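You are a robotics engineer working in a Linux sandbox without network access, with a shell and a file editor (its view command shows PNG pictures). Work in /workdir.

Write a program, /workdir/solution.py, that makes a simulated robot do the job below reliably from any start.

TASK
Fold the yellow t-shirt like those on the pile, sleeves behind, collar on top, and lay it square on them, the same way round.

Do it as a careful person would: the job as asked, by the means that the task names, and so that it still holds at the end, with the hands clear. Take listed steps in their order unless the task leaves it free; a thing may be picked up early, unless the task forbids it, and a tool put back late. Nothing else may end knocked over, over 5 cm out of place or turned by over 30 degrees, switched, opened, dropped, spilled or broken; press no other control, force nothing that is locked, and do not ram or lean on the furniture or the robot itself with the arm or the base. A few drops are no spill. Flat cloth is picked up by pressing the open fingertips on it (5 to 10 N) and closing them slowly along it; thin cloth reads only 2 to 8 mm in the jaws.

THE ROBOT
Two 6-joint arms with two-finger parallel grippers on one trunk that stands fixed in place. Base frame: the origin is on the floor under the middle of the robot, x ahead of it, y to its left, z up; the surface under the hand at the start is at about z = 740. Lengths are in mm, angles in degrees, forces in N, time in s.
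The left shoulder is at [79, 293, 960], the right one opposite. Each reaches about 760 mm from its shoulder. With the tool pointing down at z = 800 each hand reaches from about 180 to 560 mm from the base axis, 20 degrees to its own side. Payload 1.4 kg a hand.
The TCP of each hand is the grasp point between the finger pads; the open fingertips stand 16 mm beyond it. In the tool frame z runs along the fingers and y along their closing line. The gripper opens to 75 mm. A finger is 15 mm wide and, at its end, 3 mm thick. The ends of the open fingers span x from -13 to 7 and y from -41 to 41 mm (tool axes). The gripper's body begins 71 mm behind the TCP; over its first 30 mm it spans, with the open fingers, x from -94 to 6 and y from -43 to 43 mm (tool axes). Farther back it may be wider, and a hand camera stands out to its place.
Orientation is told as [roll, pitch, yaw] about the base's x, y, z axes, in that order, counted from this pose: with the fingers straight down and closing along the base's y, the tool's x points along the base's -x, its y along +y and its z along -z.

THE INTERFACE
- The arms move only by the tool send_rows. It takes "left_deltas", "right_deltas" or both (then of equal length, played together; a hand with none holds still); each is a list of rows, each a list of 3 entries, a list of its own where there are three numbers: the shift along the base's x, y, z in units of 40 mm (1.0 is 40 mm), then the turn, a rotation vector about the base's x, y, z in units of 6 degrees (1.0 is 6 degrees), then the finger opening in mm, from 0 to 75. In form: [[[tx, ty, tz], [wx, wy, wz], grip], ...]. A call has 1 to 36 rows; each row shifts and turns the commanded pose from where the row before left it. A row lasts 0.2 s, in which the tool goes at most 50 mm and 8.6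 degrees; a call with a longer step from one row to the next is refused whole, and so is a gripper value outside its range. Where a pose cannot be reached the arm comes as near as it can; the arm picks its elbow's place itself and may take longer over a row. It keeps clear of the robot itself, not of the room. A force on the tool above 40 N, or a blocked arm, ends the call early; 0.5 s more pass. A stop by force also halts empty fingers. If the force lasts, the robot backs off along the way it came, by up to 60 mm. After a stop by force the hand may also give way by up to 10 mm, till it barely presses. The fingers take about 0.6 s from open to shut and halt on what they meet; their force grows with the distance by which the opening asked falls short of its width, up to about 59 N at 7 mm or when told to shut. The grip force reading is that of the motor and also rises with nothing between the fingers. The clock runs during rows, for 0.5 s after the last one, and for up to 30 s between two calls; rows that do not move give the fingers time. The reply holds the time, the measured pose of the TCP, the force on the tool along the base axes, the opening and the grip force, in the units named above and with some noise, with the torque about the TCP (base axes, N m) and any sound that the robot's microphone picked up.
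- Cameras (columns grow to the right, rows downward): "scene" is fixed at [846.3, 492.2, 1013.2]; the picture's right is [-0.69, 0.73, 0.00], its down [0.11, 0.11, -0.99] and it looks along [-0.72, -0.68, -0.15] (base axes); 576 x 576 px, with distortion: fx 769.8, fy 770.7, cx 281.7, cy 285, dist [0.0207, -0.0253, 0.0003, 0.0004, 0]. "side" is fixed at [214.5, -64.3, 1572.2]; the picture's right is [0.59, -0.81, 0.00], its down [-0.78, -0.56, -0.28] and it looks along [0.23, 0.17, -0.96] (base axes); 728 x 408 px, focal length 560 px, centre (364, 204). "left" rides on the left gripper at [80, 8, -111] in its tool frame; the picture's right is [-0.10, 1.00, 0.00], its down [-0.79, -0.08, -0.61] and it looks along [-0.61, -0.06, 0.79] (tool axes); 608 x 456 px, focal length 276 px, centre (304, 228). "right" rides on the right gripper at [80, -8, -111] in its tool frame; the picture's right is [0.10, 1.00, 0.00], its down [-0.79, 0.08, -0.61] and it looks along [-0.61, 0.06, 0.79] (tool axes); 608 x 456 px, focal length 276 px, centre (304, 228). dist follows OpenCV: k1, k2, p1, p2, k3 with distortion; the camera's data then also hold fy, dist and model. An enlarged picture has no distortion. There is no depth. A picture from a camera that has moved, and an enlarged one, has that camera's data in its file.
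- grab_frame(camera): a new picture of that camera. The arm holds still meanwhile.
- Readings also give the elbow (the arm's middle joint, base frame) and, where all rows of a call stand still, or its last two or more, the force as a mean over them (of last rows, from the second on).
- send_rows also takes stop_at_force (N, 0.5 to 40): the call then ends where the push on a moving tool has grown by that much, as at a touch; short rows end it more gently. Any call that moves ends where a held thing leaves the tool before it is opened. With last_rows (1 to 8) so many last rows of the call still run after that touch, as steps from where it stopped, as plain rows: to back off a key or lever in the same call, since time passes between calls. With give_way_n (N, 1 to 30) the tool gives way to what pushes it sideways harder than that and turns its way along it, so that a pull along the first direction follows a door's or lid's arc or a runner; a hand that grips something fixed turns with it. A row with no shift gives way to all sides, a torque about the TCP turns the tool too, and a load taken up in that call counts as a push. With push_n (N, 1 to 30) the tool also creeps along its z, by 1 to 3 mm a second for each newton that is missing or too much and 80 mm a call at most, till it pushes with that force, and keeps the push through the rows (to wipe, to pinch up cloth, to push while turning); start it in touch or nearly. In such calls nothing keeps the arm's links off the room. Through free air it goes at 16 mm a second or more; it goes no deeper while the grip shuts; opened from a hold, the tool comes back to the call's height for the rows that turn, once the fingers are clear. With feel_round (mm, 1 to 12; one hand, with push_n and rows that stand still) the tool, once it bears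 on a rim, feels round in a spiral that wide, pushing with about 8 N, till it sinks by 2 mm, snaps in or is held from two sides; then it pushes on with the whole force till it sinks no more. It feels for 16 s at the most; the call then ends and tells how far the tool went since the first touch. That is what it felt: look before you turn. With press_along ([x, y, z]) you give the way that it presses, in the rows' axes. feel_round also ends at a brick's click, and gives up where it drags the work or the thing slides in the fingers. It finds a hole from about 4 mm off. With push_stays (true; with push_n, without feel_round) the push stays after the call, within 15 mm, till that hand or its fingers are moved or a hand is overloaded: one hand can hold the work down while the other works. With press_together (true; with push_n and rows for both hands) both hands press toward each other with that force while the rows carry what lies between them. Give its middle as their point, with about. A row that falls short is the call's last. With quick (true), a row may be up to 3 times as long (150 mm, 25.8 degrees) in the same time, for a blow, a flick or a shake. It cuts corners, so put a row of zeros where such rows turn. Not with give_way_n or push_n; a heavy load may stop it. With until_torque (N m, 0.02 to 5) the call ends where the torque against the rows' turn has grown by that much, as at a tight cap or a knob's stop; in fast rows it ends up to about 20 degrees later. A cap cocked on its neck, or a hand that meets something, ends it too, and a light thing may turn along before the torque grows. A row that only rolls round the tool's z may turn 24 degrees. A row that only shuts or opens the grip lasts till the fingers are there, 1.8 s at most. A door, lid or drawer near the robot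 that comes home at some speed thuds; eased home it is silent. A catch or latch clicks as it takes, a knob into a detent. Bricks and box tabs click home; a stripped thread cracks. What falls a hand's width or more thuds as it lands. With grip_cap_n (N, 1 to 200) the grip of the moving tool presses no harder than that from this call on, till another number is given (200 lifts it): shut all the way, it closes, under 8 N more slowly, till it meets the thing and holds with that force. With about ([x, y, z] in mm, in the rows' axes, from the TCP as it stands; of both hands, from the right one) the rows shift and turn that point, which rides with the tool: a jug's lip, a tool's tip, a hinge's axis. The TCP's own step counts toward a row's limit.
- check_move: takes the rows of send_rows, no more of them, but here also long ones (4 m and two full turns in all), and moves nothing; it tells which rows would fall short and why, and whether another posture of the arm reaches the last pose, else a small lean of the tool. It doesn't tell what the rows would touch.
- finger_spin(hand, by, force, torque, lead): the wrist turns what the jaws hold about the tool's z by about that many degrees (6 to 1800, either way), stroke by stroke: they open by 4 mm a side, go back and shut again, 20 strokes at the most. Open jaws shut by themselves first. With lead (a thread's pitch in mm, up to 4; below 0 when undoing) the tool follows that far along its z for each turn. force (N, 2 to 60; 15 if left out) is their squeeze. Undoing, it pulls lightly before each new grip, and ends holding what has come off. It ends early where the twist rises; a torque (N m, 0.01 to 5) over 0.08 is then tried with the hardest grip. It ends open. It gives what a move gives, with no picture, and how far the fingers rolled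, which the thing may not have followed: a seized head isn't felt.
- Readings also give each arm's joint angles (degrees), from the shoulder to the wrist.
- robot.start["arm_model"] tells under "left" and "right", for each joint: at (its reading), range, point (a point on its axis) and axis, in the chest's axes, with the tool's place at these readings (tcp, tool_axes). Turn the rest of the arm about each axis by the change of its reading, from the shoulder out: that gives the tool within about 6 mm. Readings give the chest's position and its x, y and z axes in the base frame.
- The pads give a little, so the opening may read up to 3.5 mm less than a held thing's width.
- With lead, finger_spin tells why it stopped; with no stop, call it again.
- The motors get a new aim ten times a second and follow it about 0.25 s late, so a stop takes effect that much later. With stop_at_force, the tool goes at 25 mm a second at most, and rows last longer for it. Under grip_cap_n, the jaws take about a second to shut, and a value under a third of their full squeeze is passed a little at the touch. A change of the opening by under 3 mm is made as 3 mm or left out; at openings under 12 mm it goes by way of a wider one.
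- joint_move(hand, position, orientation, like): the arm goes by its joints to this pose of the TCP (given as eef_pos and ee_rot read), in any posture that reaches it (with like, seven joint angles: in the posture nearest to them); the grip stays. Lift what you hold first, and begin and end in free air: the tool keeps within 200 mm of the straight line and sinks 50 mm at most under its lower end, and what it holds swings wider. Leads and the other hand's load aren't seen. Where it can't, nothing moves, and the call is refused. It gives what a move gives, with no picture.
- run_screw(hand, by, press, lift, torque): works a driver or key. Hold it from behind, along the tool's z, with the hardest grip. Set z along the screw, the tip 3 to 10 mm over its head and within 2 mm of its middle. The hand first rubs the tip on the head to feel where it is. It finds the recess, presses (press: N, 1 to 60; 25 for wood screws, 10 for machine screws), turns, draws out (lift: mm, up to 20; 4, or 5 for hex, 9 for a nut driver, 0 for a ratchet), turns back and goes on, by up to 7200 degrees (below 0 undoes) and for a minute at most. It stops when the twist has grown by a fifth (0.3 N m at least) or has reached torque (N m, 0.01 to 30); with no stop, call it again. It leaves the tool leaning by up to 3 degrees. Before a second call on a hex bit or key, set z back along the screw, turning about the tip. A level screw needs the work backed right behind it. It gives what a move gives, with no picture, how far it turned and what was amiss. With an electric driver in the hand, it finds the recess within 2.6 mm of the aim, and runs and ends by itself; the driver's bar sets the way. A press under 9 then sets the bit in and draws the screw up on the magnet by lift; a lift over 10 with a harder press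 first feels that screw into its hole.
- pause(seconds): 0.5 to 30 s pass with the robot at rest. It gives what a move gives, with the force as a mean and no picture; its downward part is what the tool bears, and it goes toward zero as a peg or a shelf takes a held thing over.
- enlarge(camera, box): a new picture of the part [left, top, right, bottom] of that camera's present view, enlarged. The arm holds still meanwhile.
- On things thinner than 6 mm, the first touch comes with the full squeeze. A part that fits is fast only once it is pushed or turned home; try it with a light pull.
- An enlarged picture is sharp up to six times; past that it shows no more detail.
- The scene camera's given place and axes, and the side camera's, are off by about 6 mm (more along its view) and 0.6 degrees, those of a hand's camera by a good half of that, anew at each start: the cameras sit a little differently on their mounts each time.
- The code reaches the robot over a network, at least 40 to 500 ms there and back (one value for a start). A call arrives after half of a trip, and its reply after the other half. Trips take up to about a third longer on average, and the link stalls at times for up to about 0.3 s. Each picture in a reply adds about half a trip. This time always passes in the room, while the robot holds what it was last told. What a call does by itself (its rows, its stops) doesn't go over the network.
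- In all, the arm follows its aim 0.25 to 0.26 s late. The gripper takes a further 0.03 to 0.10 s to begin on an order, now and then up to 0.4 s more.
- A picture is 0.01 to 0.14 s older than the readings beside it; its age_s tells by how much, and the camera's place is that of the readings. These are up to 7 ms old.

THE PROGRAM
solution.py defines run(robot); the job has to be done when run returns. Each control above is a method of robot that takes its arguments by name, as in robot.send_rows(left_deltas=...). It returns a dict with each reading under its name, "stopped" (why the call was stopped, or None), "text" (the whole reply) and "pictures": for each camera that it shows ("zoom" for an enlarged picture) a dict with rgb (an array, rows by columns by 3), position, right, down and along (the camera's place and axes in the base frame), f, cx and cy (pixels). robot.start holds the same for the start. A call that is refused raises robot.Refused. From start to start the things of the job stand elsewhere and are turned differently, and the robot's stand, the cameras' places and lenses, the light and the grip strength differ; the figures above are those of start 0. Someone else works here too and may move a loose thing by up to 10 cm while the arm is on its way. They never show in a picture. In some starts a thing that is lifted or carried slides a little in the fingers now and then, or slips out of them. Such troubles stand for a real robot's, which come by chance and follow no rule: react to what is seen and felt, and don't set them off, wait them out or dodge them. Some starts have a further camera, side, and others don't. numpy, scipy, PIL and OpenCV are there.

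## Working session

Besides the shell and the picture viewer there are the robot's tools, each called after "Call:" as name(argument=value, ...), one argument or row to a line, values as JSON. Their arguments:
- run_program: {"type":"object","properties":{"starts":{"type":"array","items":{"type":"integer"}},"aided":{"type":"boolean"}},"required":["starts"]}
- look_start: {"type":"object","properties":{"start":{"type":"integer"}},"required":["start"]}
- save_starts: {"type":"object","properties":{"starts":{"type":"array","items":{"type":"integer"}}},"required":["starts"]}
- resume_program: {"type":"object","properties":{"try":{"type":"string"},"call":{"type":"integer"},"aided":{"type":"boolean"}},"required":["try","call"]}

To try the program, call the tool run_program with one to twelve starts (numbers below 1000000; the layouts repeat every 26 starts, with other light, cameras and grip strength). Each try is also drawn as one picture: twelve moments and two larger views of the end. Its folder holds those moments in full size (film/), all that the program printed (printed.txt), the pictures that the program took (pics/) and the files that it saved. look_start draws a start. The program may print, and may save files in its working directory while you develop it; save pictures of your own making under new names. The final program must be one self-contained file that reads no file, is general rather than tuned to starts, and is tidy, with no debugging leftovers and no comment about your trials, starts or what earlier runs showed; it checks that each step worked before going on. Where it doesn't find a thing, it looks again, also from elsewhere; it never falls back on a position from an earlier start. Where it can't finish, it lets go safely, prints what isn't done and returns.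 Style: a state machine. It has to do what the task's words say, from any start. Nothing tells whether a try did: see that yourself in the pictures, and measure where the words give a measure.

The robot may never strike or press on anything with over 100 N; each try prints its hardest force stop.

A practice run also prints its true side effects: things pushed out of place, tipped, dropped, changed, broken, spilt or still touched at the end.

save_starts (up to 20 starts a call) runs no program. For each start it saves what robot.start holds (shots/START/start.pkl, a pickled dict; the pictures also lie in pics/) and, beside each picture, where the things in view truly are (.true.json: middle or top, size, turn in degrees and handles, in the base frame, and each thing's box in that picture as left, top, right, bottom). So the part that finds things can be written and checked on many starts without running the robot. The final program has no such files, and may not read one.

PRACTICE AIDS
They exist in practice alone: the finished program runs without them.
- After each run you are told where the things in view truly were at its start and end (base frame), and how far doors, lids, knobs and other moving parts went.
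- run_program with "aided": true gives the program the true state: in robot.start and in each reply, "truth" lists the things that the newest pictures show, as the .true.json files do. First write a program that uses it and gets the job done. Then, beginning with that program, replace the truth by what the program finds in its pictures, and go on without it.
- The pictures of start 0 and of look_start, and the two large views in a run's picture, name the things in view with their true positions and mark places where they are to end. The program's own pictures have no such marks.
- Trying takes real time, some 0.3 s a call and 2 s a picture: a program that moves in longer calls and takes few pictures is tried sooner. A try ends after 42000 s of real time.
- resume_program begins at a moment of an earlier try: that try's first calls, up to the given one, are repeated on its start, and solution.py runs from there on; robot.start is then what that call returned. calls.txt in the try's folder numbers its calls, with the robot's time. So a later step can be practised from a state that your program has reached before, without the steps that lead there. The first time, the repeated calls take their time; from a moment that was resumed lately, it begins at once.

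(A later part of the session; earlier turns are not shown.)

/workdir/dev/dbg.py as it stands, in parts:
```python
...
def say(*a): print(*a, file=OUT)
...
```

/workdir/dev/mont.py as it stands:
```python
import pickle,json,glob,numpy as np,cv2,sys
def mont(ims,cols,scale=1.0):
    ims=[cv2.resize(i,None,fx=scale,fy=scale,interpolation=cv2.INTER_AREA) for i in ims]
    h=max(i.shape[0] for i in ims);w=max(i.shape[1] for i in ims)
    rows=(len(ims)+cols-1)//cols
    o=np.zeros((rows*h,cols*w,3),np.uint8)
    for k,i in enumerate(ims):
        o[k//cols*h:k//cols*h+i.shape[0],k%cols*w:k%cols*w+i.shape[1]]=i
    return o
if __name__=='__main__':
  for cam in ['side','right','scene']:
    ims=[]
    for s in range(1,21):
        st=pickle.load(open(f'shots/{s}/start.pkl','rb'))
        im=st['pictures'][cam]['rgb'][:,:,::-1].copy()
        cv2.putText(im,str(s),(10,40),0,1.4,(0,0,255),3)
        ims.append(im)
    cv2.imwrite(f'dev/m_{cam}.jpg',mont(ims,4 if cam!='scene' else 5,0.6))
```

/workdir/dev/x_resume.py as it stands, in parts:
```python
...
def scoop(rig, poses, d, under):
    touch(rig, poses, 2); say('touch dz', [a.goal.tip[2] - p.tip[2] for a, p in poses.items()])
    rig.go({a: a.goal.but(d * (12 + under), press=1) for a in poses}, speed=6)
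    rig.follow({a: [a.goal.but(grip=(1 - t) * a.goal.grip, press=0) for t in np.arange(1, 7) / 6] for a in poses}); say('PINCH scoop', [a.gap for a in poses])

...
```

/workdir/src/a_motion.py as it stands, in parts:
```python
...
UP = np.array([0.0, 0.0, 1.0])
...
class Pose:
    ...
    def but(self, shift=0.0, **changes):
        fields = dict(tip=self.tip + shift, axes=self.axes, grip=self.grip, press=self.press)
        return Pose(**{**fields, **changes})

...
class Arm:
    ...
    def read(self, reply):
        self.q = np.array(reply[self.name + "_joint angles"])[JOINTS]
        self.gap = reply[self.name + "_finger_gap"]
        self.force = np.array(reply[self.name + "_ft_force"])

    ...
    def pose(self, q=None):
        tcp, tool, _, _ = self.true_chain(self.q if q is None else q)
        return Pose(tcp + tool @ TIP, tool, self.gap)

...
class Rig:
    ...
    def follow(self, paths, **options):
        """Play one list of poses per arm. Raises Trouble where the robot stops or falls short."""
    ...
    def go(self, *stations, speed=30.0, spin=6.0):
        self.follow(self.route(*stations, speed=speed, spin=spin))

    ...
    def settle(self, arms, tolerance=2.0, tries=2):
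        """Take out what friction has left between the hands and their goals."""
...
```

```bash
cd /workdir; cat dev/x_parts.py dev/x_resume.py dev/e7.py dev/e8.py dev/dbg.py
```

```text
def strip_stations(rig, y, xs=(410, 480)):
    return [mirrored(rig, (x, 110, 935), -90, -18, y) for x in xs]

def picture(name, V, frame, span, z0, marks=()):
    R = Relief(V, frame, span, np.arange(z0 - 6, z0 + 70, 2.))
    H = cv2.applyColorMap(np.clip((R.height - z0) * 5, 0, 255).astype(np.uint8), cv2.COLORMAP_JET); H[~R.cloth] //= 4
    k = 2; big = lambda a: cv2.resize(a, None, fx=k, fy=k)
    pts = np.stack([big(np.float32(R.points[..., i])) for i in range(3)], -1); im = 0; tot = 0
    for v in V:
        px, o = v.project(pts), pts - v.place
        w = (sample(v.clear, px) > .99) * (o[..., 2] ** 2 / (o ** 2).sum(-1)) ** 14
        im = im + w[..., None] * sample(v.rgb, px); tot = tot + w
    im = np.ascontiguousarray((im / np.maximum(tot, 1e-30)[..., None]).astype(np.uint8)[..., ::-1]); H = big(H)
    for m in marks:
        p = (frame.local(m) - (R.us[0], R.vs[0]))[:, ::-1] / R.CELL * k
        for a in (im, H): cv2.polylines(a, [p.astype(np.int32)], True, (255, 255, 255), 1)
    cv2.imwrite(name + '.jpg', np.concatenate([im[::-1, ::-1], H[::-1, ::-1]], 1))
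    h = R.height[R.cloth] - z0
    if len(h): say('RELIEF', name, np.percentile(h, [50, 80, 95, 99]))
    return R

def keep(name, V):
    pickle.dump([(v.arm.name, v.q, v.arm.errors, v.rgb, v.focal, v.centre, v.mount_place, v.mount_axes, v.clear.astype(np.uint8)) for v in V], open('v_%s.pkl' % name, 'wb'))

def overview(rig, name, f, L=450, xs=(410, 480)):
    V = look(rig, *strip_stations(rig, f.point(L / 2, 0)[1], xs))
    picture(name, V, f, ((-25, L + 20), (-135, 135)), 740, [f.point(np.array([0, 0, L, L]), np.array([-94, 94, 94, -94]))]); tell(rig, name); keep(name, V)
    return V

def edge_pose(arm, outer, inward, width, tilt, least):
    d = heading(inward); yaw = wrap(2 * (inward - 90)) / 2; tip = outer + d * width / 2
    axes = arm.leans([tip - 8 * UP, tip + 30 * UP] * 2, yaw, least)[1]
    return Pose(tip, turn(np.cross(UP, d), -tilt) @ axes, width), yaw, np.degrees(np.arcsin(axes[:, 2] @ heading(yaw)))

def side_fold(rig, f, shape, s, Fs, P, tag):
    sl, hm = (rig.left, rig.right) if s > 0 else (rig.right, rig.left)
    spec = {hm: P['hem'], sl: P['sl']}; inner, z0, start = {}, {}, {}
    for a, (outer, ang, g, yend) in spec.items():
        least = -6 if a is hm else 0
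        for ang in (ang, ang + 8, ang + 16, ang + 26, ang + 36):
            pose, yaw, lean = edge_pose(a, f.point(outer[0], s * outer[1], CLOTH), f.angle + s * ang, g, 0, least)
            if a is sl or (pose.tip + pose.axes @ (83, 0, -127))[0] > 204: break
        say('ang', ang)
        hover = Pose(pose.tip + 55 * UP, a.leans([pose.tip + 55 * UP], yaw)[0], 0)
        if a is hm:
            rig.travel({hm: hover, sl: Pose((400, s * 330, 900), attitude(), 0)})
        else:
            aside = rig.line({hm: (hm.goal, hm.goal.but(3 * UP, press=0, axes=turn(f.u, s * 25) @ hm.goal.axes))})
            rig.follow({**aside, **rig.sweep({sl: hover})})
        lf, _, sh = fit_shirt([shoot(rig, a)], f, shape, False)
        d = lf.point(outer[0], s * outer[1]) - f.point(outer[0], s * outer[1]); say('hover', a.name, round(sh, 2), d)
        if sh < 0.08: lf = f
        for attempt in range(3):
            o = np.array(outer) + 9 * attempt * heading(ang)[:2]; inner[a] = o + heading(ang)[:2] * g
            pose, yaw, lean = edge_pose(a, lf.point(o[0], s * o[1], CLOTH), f.angle + s * ang, g, P['tilt'] * (attempt == 0), least)
            touch(rig, {a: pose}, P['N']); shut(rig, {a: heading(f.angle + s * ang)})
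            say('PINCH', tag, a is hm and 'hem' or 'sleeve', attempt, a.gap)
            if a.gap > 0.6: break
            rig.follow({a: [a.goal.but(k * UP, grip=g, press=0) for k in (3, 6, 15, 22)]})
        z0[a] = a.goal.tip[2]; start[a] = (ang + 90, lean)
    paths = {}; n = 16; T = ease(n); w = np.pi * T
    for a, (u, v) in inner.items():
        F = Fs[a is sl]; d = v - F; yaws = f.angle + s * (start[a][0] + T * (spec[a][3] - start[a][0])); zend = P['zend'] + (6 if a is sl and tag == 'd' else 0)
        tips = [f.point(u, s * (F + d * np.cos(x) + P['slack'] * t - (P['lead'] * d + P['l0']) * np.sin(x)), z0[a] + (P['h'] * d + P['h0']) * np.sin(x) + zend * t) for t, x in zip(T, w)]
        if a is hm: axes = [turn(f.u, s * (25 + t * (P['roll'] - 25))) @ attitude(0, -start[a][1] * (1 - t), y) for t, y in zip(T, yaws)]
        else: axes = a.leans(tips, yaws, start[a][1])
        paths[a] = [Pose(t, x, 0) for t, x in zip(tips, axes)]
    say('fold allowed', rig.allows(paths))
    rig.follow(paths); say('GAPS', hm.gap, sl.gap)
    rig.carry({a: letting_go(a.goal, -s * f.v, P['hwipe'] if a is hm else P['swipe']) for a in paths})

def pat(rig, arm, points, force, grip=0):
    for p in points:
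        yaw = bearing(p - arm.points[0]); pose = Pose(p, arm.leans([p + 30 * UP], yaw)[0], grip)
        if np.linalg.norm(arm.goal.tip - p) > 120: rig.travel({arm: pose.but(45 * UP), rig.other(arm): rig.rest(rig.other(arm))})
        rig.follow(rig.route({arm: pose.but(35 * UP)}, {arm: pose.but(press=force)}, {arm: pose.but(0.01, press=force)}, {arm: pose.but(0.02, press=force)}, {arm: pose.but(38 * UP)}, speed=16))

def half_fold(rig, f, width, P):
    g = P['hg']; v = width / 2 - P['hin']; lean = 27; roll = P['hroll']
    def axes(a, roll): return turn(f.v, -roll) @ attitude(0, -lean, f.angle - a.side * 90)
    for roll in range(roll, -1, -5):
        c = turn(f.v, -roll) @ f.u
        poses = {a: Pose(f.point(-6, a.side * v, TABLE + 2) + c * g / 2, axes(a, roll + 2), g) for a in rig.arms}
        if rig.allows({a: [p.but(50 * UP), p.but(-4 * UP, press=6), p.but(-c * g / 2 - 4 * UP, press=6)] for a, p in poses.items()}): break
    say('half roll', roll)
    rig.travel({a: p.but(50 * UP) for a, p in poses.items()})
    if roll > 10:
        touch(rig, poses, 3); rig.go({a: a.goal.but(f.u * 18) for a in poses}, speed=6); shut(rig, {a: -f.u for a in poses})
    else:
        touch(rig, poses, 7); shut(rig, {a: f.u for a in poses})
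    say('PINCH half', rig.left.gap, rig.right.gap); z0 = np.mean([a.goal.tip[2] for a in poses])
    def station(u, z, roll, dv=0):
        return {a: Pose(f.point(u, a.side * (v + 2) + dv, z), axes(a, roll), 0) for a in rig.arms}
    H = P['H']; u0 = 250 - f.origin[0]
    rig.go(station(15, 800, roll / 2), station(u0, 743 + H, 0), speed=22)
    h0 = H - 45; u1 = u0 + 100
    rig.go(station(u1, 743 + h0, -10), speed=22)
    V = [shoot(rig, a) for a in rig.arms]; keep('f2', V); tell(rig, 'lifted'); snap(rig, 'scene', 'f2')
    neck = f.local(np.array(shirt_truth(rig)['neck']))
    if type(rig.robot.r).__name__ == 'Dry': neck = np.array([258, 0])
    end = neck[0] + P['over'] - (0 if roll <= 10 else -10); path = {a: [] for a in rig.arms}; ze = z0 + P['hz']
    for t in ease(12):
        u = u1 + (end - u1) * np.sin(t * np.pi / 2) ** 1.15; z = ze + (743 + h0 - ze) * max(0, np.cos(t * np.pi / 2)) ** 1.15
        for a, p in station(u, z, -10 + t * 10, neck[1] * t).items(): path[a].append(p)
    path = {a: a.within_reach(x) for a, x in path.items()}; say('half allowed', rig.allows(path))
    rig.follow(path); snap(rig, 'right', 'f3'); say('GAPS', rig.left.gap, rig.right.gap)
    rig.carry({a: letting_go(a.goal, f.u, P['fwipe']) for a in rig.arms})
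    return Frame(*f.point(neck[0] + 16 - 229, neck[1])[:2], f.angle)

def pile_views(rig, c, z, h):
    R = rig.right; c = np.r_[c[:2], z]; b = bearing(c - R.points[0]); S = []
    for side, k in ((1, -1), (1, 1), (-1, 1), (-1, -1)):
        S.append({R: vantage(R, c + 35 * k * heading(b), b - side * 80, 330)})
    S[0][rig.left] = rig.rest(rig.left)
    return look(rig, *S)

def transfer(rig, p, q, P):
    R = rig.right; g = P['sg']; h = q.angle
    for lean in range(P['slean'], 0, -5):
        axes = turn(UP, p.angle) @ attitude(-lean, 0, 90); c = np.cos(np.radians(lean)) * p.u + np.sin(np.radians(lean)) * UP
        pose = Pose(p.point(-12, 0, TABLE + 3 * np.sin(np.radians(lean))) + c * g / 2, axes, g)
        if rig.allows({R: [pose.but(60 * UP), pose.but(-5 * UP, press=4), pose.but(-c * g / 2 - 5 * UP, press=4)]}): break
    say('scoop lean', lean)
    rig.travel({R: pose.but(50 * UP), rig.left: Pose((330, 260, 900), attitude(0, 0, -60), 0)})
    touch(rig, {R: pose}, 3)
    rig.go({R: R.goal.but(p.u * (12 + P['under']))}, speed=6)
    snap(rig, 'right', 'h0')
    shut(rig, {R: -p.u}); say('PINCH scoop', R.gap)
    snap(rig, 'right', 'h1')
    top = p.point(90, -40, 985)
    def pose_at(tip, h, lean, spin):
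        return Pose(tip, turn(UP, h) @ turn((0, 1, 0), -lean) @ attitude(0, 0, spin), 0)
    rig.carry(rig.route({R: pose_at(p.point(35, 0, 840), p.angle, lean * .7, 90)}, {R: pose_at(top, p.angle, 15, 90)}, speed=22))
    snap(rig, 'scene', 'h2s')
    far = q.point(229 + P['beyond'], 0, P['zfar']); need = 10
    while R.solve(pose_at(far, h, need, -90), R.zero, 6) is None and need < 75: need += 5
    high = np.r_[far[:2], 1035]; need2 = need
    while R.solve(pose_at(high, h, need2, -90), R.zero, 6) is None and need2 < 80: need2 += 5
    say('need lean', need, need2)
    path = []
    for t in ease(30):
        b = np.clip(t * 1.4 - .4, 0, 1); tip = top + b * (high - top); tip[2] = top[2] + (high[2] - top[2]) * min(1, t * 2.2)
        l = 15 + b * (need2 - 15)
        path.append(pose_at(tip, p.angle + t * (h - p.angle), l, 90 - 180 * t))
    rig.carry({R: path}); snap(rig, 'right', 'h3')
    rig.go({R: pose_at(far, h, need, -90)}, speed=15)
    end = q.point(P['endu'], 0, 802 + 10)
    for llean in range(P['llean'], -20, -5):
        path = []
        for t in ease(16):
            tip = far + t * (end - far); tip[2] = end[2] + (far[2] - end[2]) * (1 - t) ** P['pow']
            path.append(pose_at(tip, h, need + t * (llean - need), -90))
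        if rig.allows({R: path + [path[-1].but(-45 * path[-1].axes[:, 2] + 14 * UP)]}): break
    say('lay lean', llean)
    rig.follow({R: path}); snap(rig, 'right', 'h4'); say('GAPS', R.gap)
    c = closing_line(R.goal, q.u + UP); back = -q.u * .8 + .25 * UP
    rig.follow({R: [R.goal.but(c * k / 2, grip=k) for k in (14, 22, 30)] + [R.goal.but(c * 15 + back * k, grip=30) for k in (8, 18, 30, 42)]})
    rig.go({R: R.goal.but(60 * UP)})


def resumed(robot, run, views):
    spy = Spy(robot); n = int(run.split('start')[1])
    if 'arm_model' not in robot.start:
        st = pickle.load(open('/workdir/shots/%d/start.pkl' % (n % 26), 'rb')); spy.start = {**st, **robot.start}; say('model from shots')
    rig = Rig(spy)
    for name, q, err, *_ in pickle.load(open('/workdir/runs/%s/v_%s.pkl' % (run, views), 'rb')): getattr(rig, name).errors = err
    if type(robot).__name__ != 'Dry':
        for a in rig.arms: rig.resume(a)
    return rig

def see(rig, name, c, angle=0):
    V = look(rig, *[mirrored(rig, (x, 125, 935), -90, -18, np.clip(c[1], -60, 60)) for x in (c[0] - 35, c[0] + 35)])
    f = Frame(c[0], c[1], 0); picture(name, V, f, ((-150, 150), (-150, 150)), 740); tell(rig, name); keep(name, V)
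    cv2.imwrite(name + '_raw.jpg', np.concatenate([V[0].rgb[:230, 130:480][::-1, ::-1, ::-1], V[1].rgb[:230, 130:480][::-1, ::-1, ::-1]], 0))
    if type(rig.robot.r).__name__ == 'Dry': return np.r_[c[:2], 740], 0, 216, 198
    pa = Patch(V, f, (0, 0), 752, ((-200, 200), (-200, 200))); iu, iv = np.nonzero(pa.mask)
    (cu, cv_), (a, b), ang = cv2.minAreaRect(np.c_[pa.us[iu], pa.vs[iv]].astype(np.float32))
    while wrap(ang - angle) > 45: ang -= 90; a, b = b, a
    while wrap(ang - angle) < -45: ang += 90; a, b = b, a
    c = f.point(cu, cv_); say('SEE', name, c, round(ang, 1), round(a), round(b), 'fill', round(pa.mask.sum() * 4 / a / b, 2))
    return c, ang, a, b

def twirl(rig, arm, c, to, angle, force, z=748, grip=75):
    b = bearing((c + to) / 2 - arm.points[0]); n = int(max(abs(angle) / 6, np.linalg.norm(to - c) / 12)) + 2
    path = [Pose(np.r_[(c + t * (to - c))[:2], z], attitude(0, 0, b + (t - .5) * angle), grip, force) for t in np.r_[0, ease(n)]]
    path = arm.within_reach(path)
    rig.travel({arm: arm.within_reach([path[0].but(70 * UP, press=0)])[0], rig.other(arm): rig.rest(rig.other(arm))})
    rig.go({arm: path[0].but(45 * UP, press=0)})
    touch(rig, {arm: path[0].but(press=0)}, force); dz = arm.goal.tip[2] - z; say('touch z', arm.goal.tip[2])
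    rig.follow({arm: [p.but(dz * UP) for p in path[1:]]})
    rig.carry({arm: [arm.goal.but(k * UP, press=0) for k in (0, 8, 25, 50)]})

def scoop_pose(rig, arm, edge, inward, g, lean, pitch=0):
    d = heading(inward); b = bearing(edge - arm.points[0]); yaw = b + wrap(2 * (inward - 90 - b)) / 2
    for lean in range(lean, -1, -5):
      for pitch in range(pitch, 45, 10):
        axes = turn(np.cross(UP, d), -lean) @ attitude(0, -pitch, yaw); c = turn(np.cross(UP, d), -lean) @ d
        pose = Pose(edge - 12 * d + 2 * UP + c * g / 2, axes, g)
        if all(arm.solve(p, arm.zero) is not None for p in (pose.but(50 * UP), pose.but(35 * d))) and rig.allows({arm: [pose.but(60 * UP), pose.but(-5 * UP, press=4), pose.but(35 * d - 5 * UP, press=4)]}):
            say('scoop', arm.name, lean, pitch); return pose, lean, pitch, yaw
      pitch = 0
    raise Trouble('no scoop')

def scoop(rig, poses, d, under):
    touch(rig, poses, 2); say('touch dz', [a.goal.tip[2] - p.tip[2] for a, p in poses.items()])
    rig.go({a: a.goal.but(d * (12 + under), press=1) for a in poses}, speed=6)
    rig.follow({a: [a.goal.but(grip=(1 - t) * a.goal.grip, press=0) for t in np.arange(1, 7) / 6] for a in poses}); say('PINCH scoop', [a.gap for a in poses])

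def unhand(rig, arms, d, wipe=0):
    """d: horizontal direction away from the cloth"""
    paths = {}
    for a in arms:
        c = closing_line(a.goal, -d + UP)
        p = [a.goal.but(c * k / 2 * (0, 0, 1), grip=k) for k in (14, 22, 30)]
        p += [p[-1].but((d + .15 * UP) * k) for k in (8, 18, 30, 45)]
        paths[a] = p + [p[-1].but(k * UP) for k in (15, 40)]
    rig.carry(paths)

def drag_up(rig, c, ang, W, q, P):
    R = rig.right; p = Frame(c[0], c[1], ang); edge = p.point(0, -W / 2)
    rig.travel({rig.left: rig.rest(rig.left), R: rig.rest(R)})
    pose, lean, pitch, yaw = scoop_pose(rig, R, edge, ang + 90, 55, P['lean'])
    rig.travel({R: pose.but(70 * UP)}); scoop(rig, {R: pose}, p.v, P['under']); snap(rig, 'right', 'k0')
    def at(tip, h, lean): return Pose(tip, turn(heading(h), lean) @ attitude(0, -pitch, h), 0)
    depth = -p.local(R.goal.tip)[1]; say('grip at', depth)
    start = R.goal.tip.copy(); high = P['high']
    over = q.point(108, 94, high); lift = start + 0.45 * (over - start); lift[2] = high - 15
    rig.carry(rig.route({R: at(lift, (ang + q.angle) / 2, lean)}, {R: at(over, q.angle, lean)}, speed=18)); snap(rig, 'scene', 'k1'); snap(rig, 'right', 'k1r')
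    rig.carry(rig.route({R: at(q.point(108, 10, high - P['drop']), q.angle, lean)}, speed=14)); snap(rig, 'scene', 'k2'); snap(rig, 'right', 'k2r')
    rig.carry(rig.route({R: at(q.point(108, -depth, 818), q.angle, lean)}, speed=14)); snap(rig, 'right', 'k3r')
    unhand(rig, [R], -q.v)

def see_pile(rig, name, q):
    V = pile_views(rig, q.point(114, 0), 825, q.angle); keep(name, V)
    picture(name, V, q, ((-35, 265), (-150, 150)), 802, [q.point(np.array([0, 0, 229, 229]), np.array([-94, 94, 94, -94]))]); tell(rig, name)
    cv2.imwrite(name + '_raw.jpg', np.concatenate([V[0].rgb[:230, 130:480][::-1, ::-1, ::-1], V[2].rgb[:230, 130:480][::-1, ::-1, ::-1]], 0))

def pitch_flip(rig, c, ang, L, W, P):
    f = Frame(*(c - L / 2 * heading(ang))[:2], ang); v = 62; g = 45
    def axes(a, roll): return turn(f.v, -roll) @ attitude(0, -27, f.angle - a.side * 90)
    for roll in range(35, -1, -5):
        cl = turn(f.v, -roll) @ f.u
        poses = {a: Pose(f.point(-12, a.side * v, TABLE + 5) + cl * g / 2, axes(a, roll), g) for a in rig.arms}
        if rig.allows({a: [p.but(50 * UP), p.but(-4 * UP, press=4), p.but(30 * f.u - 4 * UP, press=4)] for a, p in poses.items()}): break
    say('flip roll', roll)
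    rig.travel({a: p.but(55 * UP) for a, p in poses.items()}); scoop(rig, poses, f.u, 15)
    def station(u, z, roll): return {a: Pose(f.point(u, a.side * v, z), axes(a, roll), 0) for a in rig.arms}
    rig.carry(rig.route(station(25, 830, roll / 2), station(0, 975, 0), speed=22)); snap(rig, 'scene', 'p1')
    rig.carry(rig.route(station(70, 935, -10), station(205, 760, -25), speed=20)); snap(rig, 'right', 'p2')
    unhand(rig, rig.arms, f.u)

def roll_flip(rig, c, ang, W, P):
    A = rig.left; p = Frame(c[0], c[1], ang); edge = p.point(0, W / 2)
    rig.travel({rig.left: rig.rest(rig.left), rig.right: rig.rest(rig.right)})
    pose, lean, pitch, yaw = scoop_pose(rig, A, edge, ang - 90, 55, P['lean'])
    rig.travel({A: pose.but(70 * UP)}); scoop(rig, {A: pose}, -p.v, P['under'])
    def at(v, z, lean): return {A: Pose(p.point(0, v, z), turn(p.u, -lean) @ attitude(0, -pitch, yaw), 0)}
    H = 743 + P['H']; v0 = p.local(A.goal.tip)[1]
    rig.carry(rig.route(at(v0 + 15, 743 + P['H'] * .6, lean / 2), at(v0 + 30, H, 0), speed=18)); snap(rig, 'scene', 'r1')
    rig.carry(rig.route(at(v0 - 70, H - 15, -15), speed=18)); snap(rig, 'scene', 'r2')
    rig.carry(rig.route(at(v0 - 170, 758, -30), speed=18)); snap(rig, 'scene', 'r3')
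    unhand(rig, [A], -p.v)
    return p.point(0, v0 - 170 + v0)

Q625 = Frame(*(np.array([297, -368, 0]) - 114.5 * heading(-9))[:2], -9)
def guarded(f):
    def run(robot):
        try: f(robot)
        except Exception as e:
            import traceback; say(traceback.format_exc()); print('TROUBLE', str(e)[:150])
    return run

@guarded
def run(robot):
    rig = resumed(robot, '015_start625', 'g_half'); c = np.array([417., 21, 740])
    c, a, L, W = see(rig, 's0', c)
    pitch_flip(rig, c, a, L, W, {})
    c, a, L, W = see(rig, 's1', c, a)
    twirl(rig, rig.left, c, np.array([390., 0, 740]), -180 - a - 9, 4)
    c, a, L, W = see(rig, 's2', np.array([390., 0, 740]))
    drag_up(rig, c, a, W, Q625, dict(lean=45, under=20, high=865, drop=15))
    see_pile(rig, 's3', Q625)

@guarded
def run(robot):
    rig = resumed(robot, '015_start625', 'g_half'); c, a, L, W = np.array([417., 21, 740]), -6.8, 216, 198
    c = roll_flip(rig, c, a, W, dict(lean=45, under=20, H=175))
    c, a, L, W = see(rig, 's1', c, a)
    drag_up(rig, c, a, W, Q625, dict(lean=45, under=20, high=845, drop=5))
    see_pile(rig, 's2', Q625)
    twirl(rig, rig.right, Q625.point(110, 0), Q625.point(110, 20), 10, 4, 812)
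    see_pile(rig, 's3', Q625)


# ---- development harness
import os, pickle, time
START = int(os.path.basename(os.getcwd()).split('start')[1].split('_')[0]) if 'start' in os.path.basename(os.getcwd()) else 0
OUT = open('out.txt', 'w', buffering=1)
np.set_printoptions(linewidth=200, formatter={'float': lambda v: '%.1f' % v})
def say(*a): print(*a, file=OUT)
def truth_frame(t):
    c = np.array(t['own_corners']); h = (c[0] + c[1]) / 2
    return Frame(h[0], h[1], bearing(np.array(t['neck']) - h))
class Spy:
    def __init__(s, robot): s.r = robot; s.start = robot.start; s.n = 0; s.truth = robot.start.get('truth'); s.clock = 0; s.log = []
    def __getattr__(s, name):
        f = getattr(s.r, name)
        if name == 'Refused': return f
        def call(**k):
            r = f(**k); s.n += 1
            if r.get('truth'): s.truth = r['truth']
            if name in ('send_rows', 'joint_move', 'pause'):
                s.clock = r['clock']
                say('  #%d %s t=%.1f' % (s.n, name[:5], r['clock']), *['%s %s %s g%.1f F%s' % (h[0], np.array(r[h + '_eef_pos']), np.array(r[h + '_ee_rot']), r[h + '_finger_gap'], np.array(r[h + '_ft_force'])) for h in ('left', 'right') if h + '_deltas' in k or k.get('hand') == h], r['stopped'] or '', [r[x] for x in r if 'reach' in x] or '')
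            s.log.append((name, k, r))
            return r
        return call
def mosaic(views, name, z=CLOTH, marks=(), box=(120, 760, -700, 340), cell=1.25):
    r, c = np.indices((int((box[1] - box[0]) / cell), int((box[3] - box[2]) / cell)))
    P = np.stack([box[1] - r * cell, box[3] - c * cell, np.full(r.shape, z)], -1)
    im = np.zeros(r.shape + (3,)); tot = np.zeros(r.shape)
    for v in views:
        px, o = v.project(P), P - v.place
        w = (sample(v.clear, px) > .99) * (o @ v.axes[:, 2] > 30) * (o[..., 2] ** 2 / (o ** 2).sum(-1)) ** 12
        im += w[..., None] * sample(v.rgb, px); tot += w
    im = np.ascontiguousarray((im / np.maximum(tot, 1e-30)[..., None]).astype(np.uint8)[..., ::-1])
    for m in marks:
        p = np.array(m)[:, :2]; cv2.polylines(im, [np.c_[(box[3] - p[:, 1]) / cell, (box[1] - p[:, 0]) / cell].astype(np.int32)], True, (255, 0, 0), 1)
    cv2.imwrite(name, im)
    return im
def snap(rig, cam, name):
    try: p = rig.robot.grab_frame(camera=cam)['pictures'][cam]['rgb']
    except Exception as e: say('no', cam); return
    cv2.imwrite(name + '.jpg', p[..., ::-1])
def shirt_truth(rig):
    return [t for t in rig.robot.truth if 'own_corners' in t][0]
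def tell(rig, label):
    t = shirt_truth(rig); say('TRUTH', label, np.array(t['own_corners']).round().tolist(), t['neck'], t['top_z'], t.get('lies_open'))
```

Call:
resume_program(
  try="015_start625",
  call=132,
  aided=true,
)

```text
start 625: the program ran to its end; ended at 174 s after 19 calls; force stops 1, the hardest at 48 N; side effects: wj tee is still touched; picture: runs/016_start625/film.png
truly, at the start (base frame, mm): yellow t-shirt middle [446.0, 55.0, 742.0], its own corners (two of the hem, then the upper outer ends) [[226.0, -126.0, 742.0], [204.0, 206.0, 742.0], [544.0, 315.0, 743.0], [577.0, -189.0, 743.0]], the middle of its top edge [648.0, 69.0, 742.0], 100% lying open; folded yellow t-shirt middle [297.0, -369.0, 792.0], turned -99.0 degrees; folded yellow t-shirt middle [299.0, -382.0, 771.0], turned -98.0 degrees; folded yellow t-shirt middle [305.0, -378.0, 750.0], turned -101.0 degrees
truly, at the end (base frame, mm): yellow t-shirt middle [413.0, 22.0, 751.0], its own corners (two of the hem, then the upper outer ends) [[520.0, -59.0, 742.0], [534.0, 77.0, 750.0], [412.0, -30.0, 751.0], [442.0, 60.0, 745.0]], the middle of its top edge [522.0, 25.0, 742.0], 30% lying open; folded yellow t-shirt middle [297.0, -369.0, 792.0], turned -99.0 degrees; folded yellow t-shirt middle [305.0, -378.0, 750.0], turned -101.0 degrees; folded yellow t-shirt middle [299.0, -382.0, 771.0], turned -98.0 degrees
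TROUBLE stopped in row 5 (left hand): the force on the tool passed its limit at 48 N (the readings are from after the stop); the commanded pose is now the mea
```

```bash
cd /workdir; cat runs/016_start625/out.txt | cut -c1-260; ls runs/016_start625
```

```text
  #1 joint t=154.9 l [334.9 249.6 970.4] [0.0 0.8 -3.6] g0.0 F[3.1 -0.9 0.7]  
  #2 joint t=156.2 r [337.3 -245.6 966.6] [1.9 -1.2 9.7] g0.0 F[1.6 0.3 0.5]  
  #4 send_ t=160.1 l [375.4 160.5 957.6] [-0.9 -15.9 -86.2] g0.0 F[-4.7 2.0 -1.8] r [384.4 -104.8 955.8] [-2.4 -18.7 93.4] g0.0 F[-4.1 -1.5 -1.7]  
  #8 send_ t=162.0 l [448.1 161.2 959.1] [-0.2 -16.1 -86.9] g0.0 F[-3.0 0.6 -2.1] r [454.9 -106.7 956.2] [-3.4 -18.7 93.5] g0.0 F[-1.9 -2.0 -0.6]  
RELIEF s0 [22.0 28.0 50.0 68.0]
TRUTH s0 [[520.0, -59.0, 742.0], [534.0, 77.0, 750.0], [412.0, -30.0, 751.0], [442.0, 60.0, 745.0]] [522.0, 25.0, 742.0] 787.0 0.3
SEE s0 [421.1 19.8 740.0] -5.6 220 204 fill 0.94
flip roll 35
  #13 send_ t=165.5 l [308.4 110.6 811.2] [32.2 -20.6 -107.6] g45.1 F[1.8 0.4 -1.3] r [295.3 -40.4 820.3] [-36.1 -18.8 104.4] g44.5 F[1.3 2.1 -1.3]  
  #14 send_ t=166.7 l [315.3 107.6 782.6] [34.8 -21.3 -107.7] g45.1 F[0.1 -0.3 1.9] r [299.7 -37.6 791.7] [-38.5 -20.4 103.9] g44.5 F[0.3 0.7 2.1]  
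  #15 send_ t=167.8 l [324.9 99.0 791.3] [37.3 -22.2 -108.7] g45.1 F[-0.8 -0.1 -2.8] r [307.3 -26.8 800.4] [-40.5 -21.9 104.5] g44.5 F[-1.3 -1.1 1.1]  
  #16 send_ t=168.8 l [318.6 105.1 787.7] [36.4 -21.5 -108.8] g45.1 F[1.4 -1.7 -1.7] r [302.0 -38.2 792.8] [-38.9 -20.1 104.1] g44.5 F[0.3 1.9 -1.6]  
  #17 send_ t=171.3 l [320.0 102.5 763.8] [36.1 -21.7 -108.3] g45.0 F[-2.1 1.9 6.8] r [304.9 -30.4 774.1] [-39.7 -21.1 104.3] g44.5 F[-0.8 0.8 2.8]  
  #18 send_ t=172.2 l [320.5 102.9 763.5] [36.1 -21.7 -108.3] g45.0 F[-7.7 4.9 13.7] r [305.2 -31.6 773.8] [-40.0 -21.4 104.3] g44.4 F[-1.0 0.3 5.2]  
touch dz [np.float64(-3.1972102974025347), np.float64(-1.9253495557660472)]
  #19 send_ t=173.9 l [321.0 102.1 763.3] [34.3 -22.8 -108.6] g45.1 F[-1.5 2.0 6.9] r [308.6 -29.3 774.5] [-38.1 -20.9 105.3] g44.5 F[1.5 -0.1 1.7] stopped in row 5 (left hand): the force on the tool passed its limit at 48 N (the readings are from after the st
Traceback (most recent call last):
  File "solution.py", line 1064, in run
    try: f(robot)
         ~^^^^^^^
  File "solution.py", line 1073, in run
    pitch_flip(rig, c, a, L, W, {})
    ~~~~~~~~~~^^^^^^^^^^^^^^^^^^^^^
  File "solution.py", line 1042, in pitch_flip
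    rig.travel({a: p.but(55 * UP) for a, p in poses.items()}); scoop(rig, poses, f.u, 15)
                                                               ~~~~~^^^^^^^^^^^^^^^^^^^^^
  File "solution.py", line 1002, in scoop
    rig.go({a: a.goal.but(d * (12 + under), press=1) for a in poses}, speed=6)
    ~~~~~~^^^^^^^^^^^^^^^^^^^^^^^^^^^^^^^^^^^^^^^^^^^^^^^^^^^^^^^^^^^^^^^^^^^^
  File "solution.py", line 316, in go
    self.follow(self.route(*stations, speed=speed, spin=spin))
    ~~~~~~~~~~~^^^^^^^^^^^^^^^^^^^^^^^^^^^^^^^^^^^^^^^^^^^^^^^
  File "solution.py", line 273, in follow
    raise Trouble(str(reply["stopped"] or short[0]))
<run_path>.Trouble: stopped in row 5 (left hand): the force on the tool passed its limit at 48 N (the readings are from after the stop); the commanded pose is now the measured one

calls.txt
film
film.png
out.txt
pics
printed.txt
s0.jpg
s0_raw.jpg
solution.py
v_s0.pkl
```

View /workdir/runs/016_start625/film.png

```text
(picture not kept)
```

```bash
cd /workdir; python3 - <<'E'
s=open('dev/x_resume.py').read()
old=s[s.index("def scoop(rig"):s.index("def unhand")]
new='''def scoop(rig, poses, d, under, clear=2.5):
    rig.go({a: p.but(22 * UP) for a, p in poses.items()}); rig.settle(poses)
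    rig.follow({a: [p.but(h * UP) for h in (18, 13, 9, 5, 2, -1, -4, -6)] for a, p in poses.items()})
    say('touch dz', [round(a.pose().tip[2] - p.tip[2], 1) for a, p in poses.items()])
    rig.follow({a: [a.goal.but((a.pose().tip[2] + clear - a.goal.tip[2]) * UP)] * 2 for a in poses})
    say('raised dz', [round(a.pose().tip[2] - p.tip[2], 1) for a, p in poses.items()])
    rig.go({a: a.goal.but(d * (12 + under)) for a in poses}, speed=6)
    say('slid dz', [round(a.pose().tip[2] - p.tip[2], 1) for a, p in poses.items()])
    rig.follow({a: [a.goal.but(grip=(1 - t) * a.goal.grip, press=0) for t in np.arange(1, 7) / 6] for a in poses}); say('PINCH scoop', [a.gap for a in poses])

'''
open('dev/x_resume.py','w').write(s.replace(old,new))
E
cat dev/build.sh; dev/build.sh dev/x_parts.py dev/x_resume.py dev/e7.py
```

```text
#!/bin/bash
# usage: build.sh exp_file  -> /workdir/solution.py
cd /workdir; cat src/[a-y]_*.py dev/dbg.py "$@" > solution.py; python3 -m py_compile solution.py
```

Call:
resume_program(
  try="015_start625",
  call=132,
  aided=true,
)

```text
start 625: the program ran to its end; ended at 276 s after 86 calls; force stops 0; side effects: none; picture: runs/017_start625/film.png
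truly, at the start (base frame, mm): yellow t-shirt middle [446.0, 55.0, 742.0], its own corners (two of the hem, then the upper outer ends) [[226.0, -126.0, 742.0], [204.0, 206.0, 742.0], [544.0, 315.0, 743.0], [577.0, -189.0, 743.0]], the middle of its top edge [648.0, 69.0, 742.0], 100% lying open; folded yellow t-shirt middle [297.0, -369.0, 792.0], turned -99.0 degrees; folded yellow t-shirt middle [299.0, -382.0, 771.0], turned -98.0 degrees; folded yellow t-shirt middle [305.0, -378.0, 750.0], turned -101.0 degrees
truly, at the end (base frame, mm): yellow t-shirt middle [286.0, -353.0, 813.0], its own corners (two of the hem, then the upper outer ends) [[387.0, -264.0, 752.0], [334.0, -409.0, 804.0], [300.0, -328.0, 808.0], [325.0, -391.0, 826.0]], the middle of its top edge [389.0, -404.0, 804.0], 27% lying open; folded yellow t-shirt middle [294.0, -395.0, 792.0], turned -95.0 degrees; folded yellow t-shirt middle [299.0, -382.0, 771.0], turned -98.0 degrees; folded yellow t-shirt middle [305.0, -378.0, 750.0], turned -101.0 degrees
```

```bash
cd /workdir; R=runs/017_start625; grep -v '^  #' $R/out.txt | cut -c1-200; cat dev/show.py; python3 dev/show.py dev/v.jpg 4 0.6 $R/p1.jpg $R/p2.jpg $R/k0.jpg $R/k1.jpg $R/k1r.jpg $R/k2.jpg $R/k2r.jpg $R/k3r.jpg;  python3 dev/show.py dev/v2.jpg 4 0.9 $R/s0_raw.jpg $R/s1_raw.jpg $R/s2_raw.jpg $R/s3_raw.jpg
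```

```text
RELIEF s0 [16.0 22.0 34.0 56.0]
TRUTH s0 [[520.0, -59.0, 742.0], [534.0, 77.0, 750.0], [412.0, -30.0, 751.0], [442.0, 60.0, 745.0]] [522.0, 25.0, 742.0] 787.0 0.3
SEE s0 [421.3 19.9 740.0] -5.6 219 204 fill 0.94
flip roll 35
touch dz [np.float64(-2.7), np.float64(-1.9)]
raised dz [np.float64(1.1), np.float64(1.5)]
slid dz [np.float64(-1.1), np.float64(0.4)]
PINCH scoop [8.6, 8.1]
RELIEF s1 [32.0 38.0 48.0 54.0]
TRUTH s1 [[398.0, -64.0, 742.0], [433.0, 72.0, 742.0], [464.0, -13.0, 750.0], [432.0, 40.0, 773.0]] [383.0, 48.0, 742.0] 797.0 0.26
SEE s1 [467.3 8.3 740.0] -3.9 215 203 fill 0.58
touch z 736.7796717786422
RELIEF s2 [18.0 28.0 38.0 54.0]
TRUTH s2 [[462.0, 86.0, 742.0], [453.0, -57.0, 742.0], [401.0, 27.0, 748.0], [434.0, -31.0, 754.0]] [500.0, -27.0, 742.0] 789.0 0.28
SEE s2 [400.0 4.0 740.0] 0.0 216 204 fill 0.88
scoop right 45 0
touch dz [np.float64(-6.4)]
raised dz [np.float64(-3.8)]
slid dz [np.float64(-2.9)]
PINCH scoop [8.8]
grip at 62.55454825858088
RELIEF s3 [24.0 36.0 50.0 52.0]
TRUTH s3 [[387.0, -264.0, 752.0], [334.0, -409.0, 804.0], [300.0, -328.0, 808.0], [325.0, -391.0, 826.0]] [389.0, -404.0, 804.0] 851.0 0.27
import sys,glob,cv2,os
sys.path.insert(0,'/workdir/dev')
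from mont import mont
out,cols,scale=sys.argv[1],int(sys.argv[2]),float(sys.argv[3])
ims=[];os.path.exists(out) and os.remove(out)
for f in [f for f in sys.argv[4:] if os.path.exists(f)]:
    im=cv2.imread(f)
    cv2.putText(im,os.path.basename(f)[:-4],(6,24),0,0.8,(0,0,255),2)
    ims.append(im)
cv2.imwrite(out,mont(ims,cols,scale),[cv2.IMWRITE_JPEG_QUALITY,88])
```

View /workdir/dev/v.jpg

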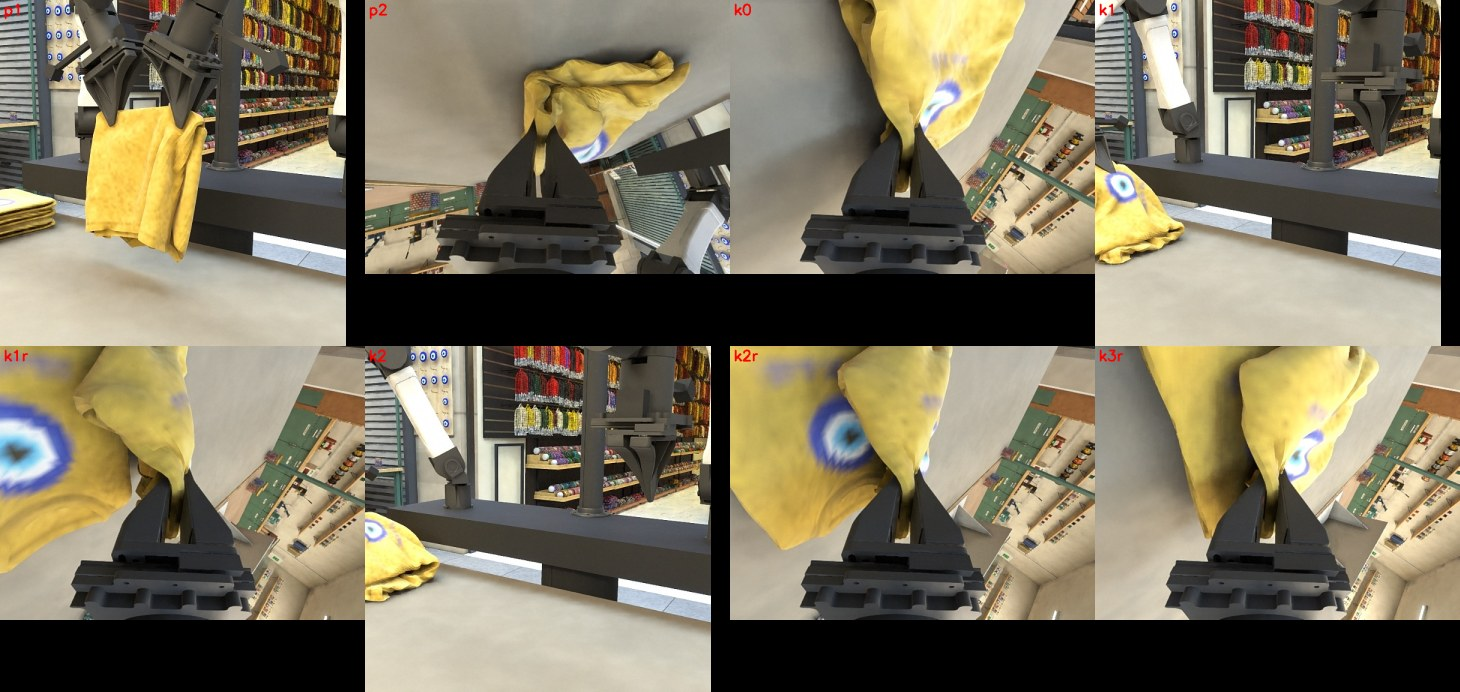

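View /workdir/dev/v2.jpg

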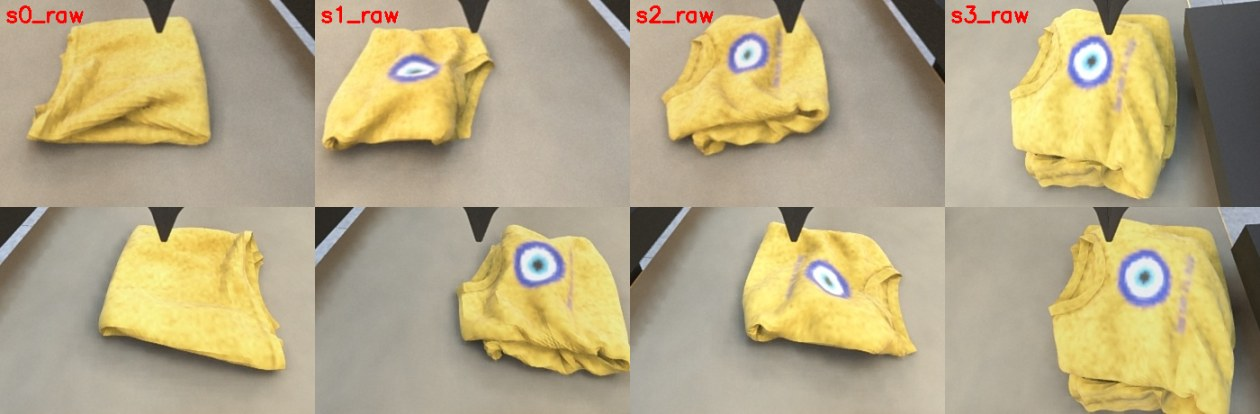

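```bash
cd /workdir; R=runs/017_start625; python3 dev/show.py dev/v.jpg 3 1.0 $R/s1.jpg $R/s2.jpg $R/s3.jpg; ls $R/film; grep '^  #' $R/out.txt | sed -n 18,52p | cut -c1-150
```

```text
00_153s.png
01_162s.png
02_171s.png
03_185s.png
04_195s.png
05_205s.png
06_218s.png
07_230s.png
08_248s.png
09_256s.png
10_274s.png
11_276s.png
  #35 send_ t=203.5 l [463.5 10.2 847.5] [1.3 -0.9 55.3] g75.0 F[-6.2 3.2 -0.6] r [341.0 -245.2 964.2] [0.9 -2.0 4.0] g0.0 F[3.8 0.8 0.8]  
  #36 send_ t=204.4 l [463.4 10.2 822.1] [2.0 -1.1 56.3] g75.0 F[0.1 0.9 0.4]  
  #37 send_ t=205.3 l [466.0 8.7 799.9] [1.4 -1.1 56.3] g75.0 F[0.3 0.2 1.5]  
  #38 send_ t=206.4 l [467.5 7.9 796.7] [1.1 -1.1 56.4] g75.0 F[1.0 0.7 0.4]  
  #39 send_ t=208.9 l [465.7 11.2 766.2] [1.7 -1.7 56.3] g75.0 F[-0.8 -0.2 2.3]  
  #40 send_ t=209.8 l [467.4 11.2 764.3] [1.6 -1.6 56.4] g75.0 F[-6.5 3.3 4.0]  
  #41 send_ t=210.7 l [467.2 9.4 763.6] [1.5 -1.6 56.1] g75.0 F[-6.2 4.0 4.4]  
  #42 send_ t=217.8 l [399.2 5.0 765.3] [0.3 2.1 -127.4] g75.0 F[3.4 -2.6 4.2]  
  #43 send_ t=219.3 l [395.3 5.8 815.2] [-0.1 1.8 -129.1] g75.0 F[-0.4 -1.0 -0.8]  
  #45 send_ t=223.2 l [349.2 140.4 956.5] [-0.9 -15.5 -87.2] g0.0 F[3.0 -2.3 1.2] r [357.0 -128.0 954.3] [-2.6 -18.4 93.2] g0.0 F[2.4 1.9 0.5]  
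  #49 send_ t=225.2 l [419.2 141.9 957.3] [-0.8 -15.8 -86.7] g0.0 F[-4.1 1.0 -2.8] r [426.0 -127.3 955.0] [-2.6 -18.6 93.8] g0.0 F[-3.4 -2.1 -1.9]  
  #53 send_ t=229.9 l [328.1 251.8 970.5] [1.0 1.5 1.7] g0.0 F[3.9 -1.4 1.3] r [333.0 -246.8 964.6] [0.8 -0.5 4.4] g0.0 F[2.5 0.5 1.7]  
  #56 send_ t=232.6 r [396.7 -102.9 842.1] [43.6 -3.1 2.4] g55.0 F[0.5 -1.0 -0.1]  
  #57 send_ t=233.7 r [393.6 -99.3 796.1] [44.7 -2.3 2.5] g55.0 F[-0.3 -1.3 0.3]  
  #58 send_ t=234.8 r [400.4 -98.7 796.8] [45.1 -4.1 2.3] g55.0 F[-1.7 -0.3 0.6]  
  #59 send_ t=235.9 r [398.8 -97.2 801.6] [45.4 -2.9 2.6] g55.0 F[-1.3 -0.3 -0.7]  
  #60 send_ t=238.2 r [398.5 -97.0 771.9] [45.6 -3.7 2.6] g55.0 F[-1.0 -0.9 4.0]  
  #61 send_ t=239.3 r [400.4 -97.0 774.8] [45.5 -3.6 2.8] g55.0 F[-3.2 -1.1 0.4]  
  #62 send_ t=241.2 r [400.7 -63.6 776.3] [45.9 -4.0 2.8] g55.0 F[-3.2 -1.1 1.2]  
  #63 send_ t=248.5 r [401.7 -64.2 775.2] [45.9 -3.9 2.4] g8.8 F[-1.5 -1.0 1.6]  
  #65 send_ t=252.7 r [303.6 -283.6 876.5] [44.8 -3.9 -6.7] g8.8 F[-0.1 -0.5 -2.3]  
  #68 send_ t=255.4 r [290.9 -366.1 862.1] [44.9 -3.9 -6.9] g8.8 F[-1.6 1.8 0.0]  
  #71 send_ t=257.8 r [281.1 -436.3 832.7] [45.3 -3.6 -7.2] g8.8 F[-1.5 3.4 0.5]  
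  #73 send_ t=260.6 r [269.2 -481.9 890.2] [40.7 -8.7 -6.5] g30.0 F[1.8 -1.7 0.6]  
  #75 send_ t=265.4 l [331.2 250.9 970.1] [1.3 0.5 2.7] g0.0 F[2.5 -0.5 0.9] r [229.7 -310.9 1023.0] [12.3 -2.3 -91.3] g0.0 F[0.7 -1.1 1.9]  
  #79 send_ t=267.5 r [316.7 -333.2 1020.3] [6.6 -0.9 -92.6] g0.0 F[-2.0 -0.9 -2.1]  
  #82 send_ t=273.9 r [301.5 -397.9 1022.9] [-6.2 -1.4 66.5] g0.0 F[1.0 -0.7 1.8]  
  #85 send_ t=275.7 r [213.3 -372.6 1023.5] [-11.1 -2.1 67.9] g0.0 F[-0.1 -1.1 1.8]  
```

View /workdir/dev/v.jpg

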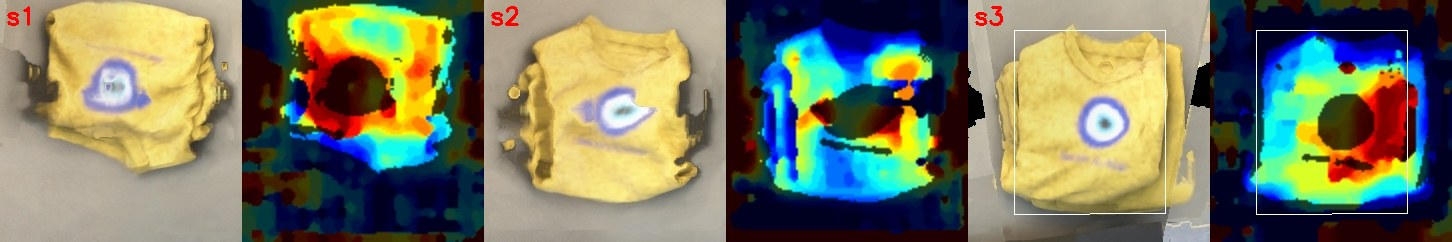

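View /workdir/runs/017_start625/film.png

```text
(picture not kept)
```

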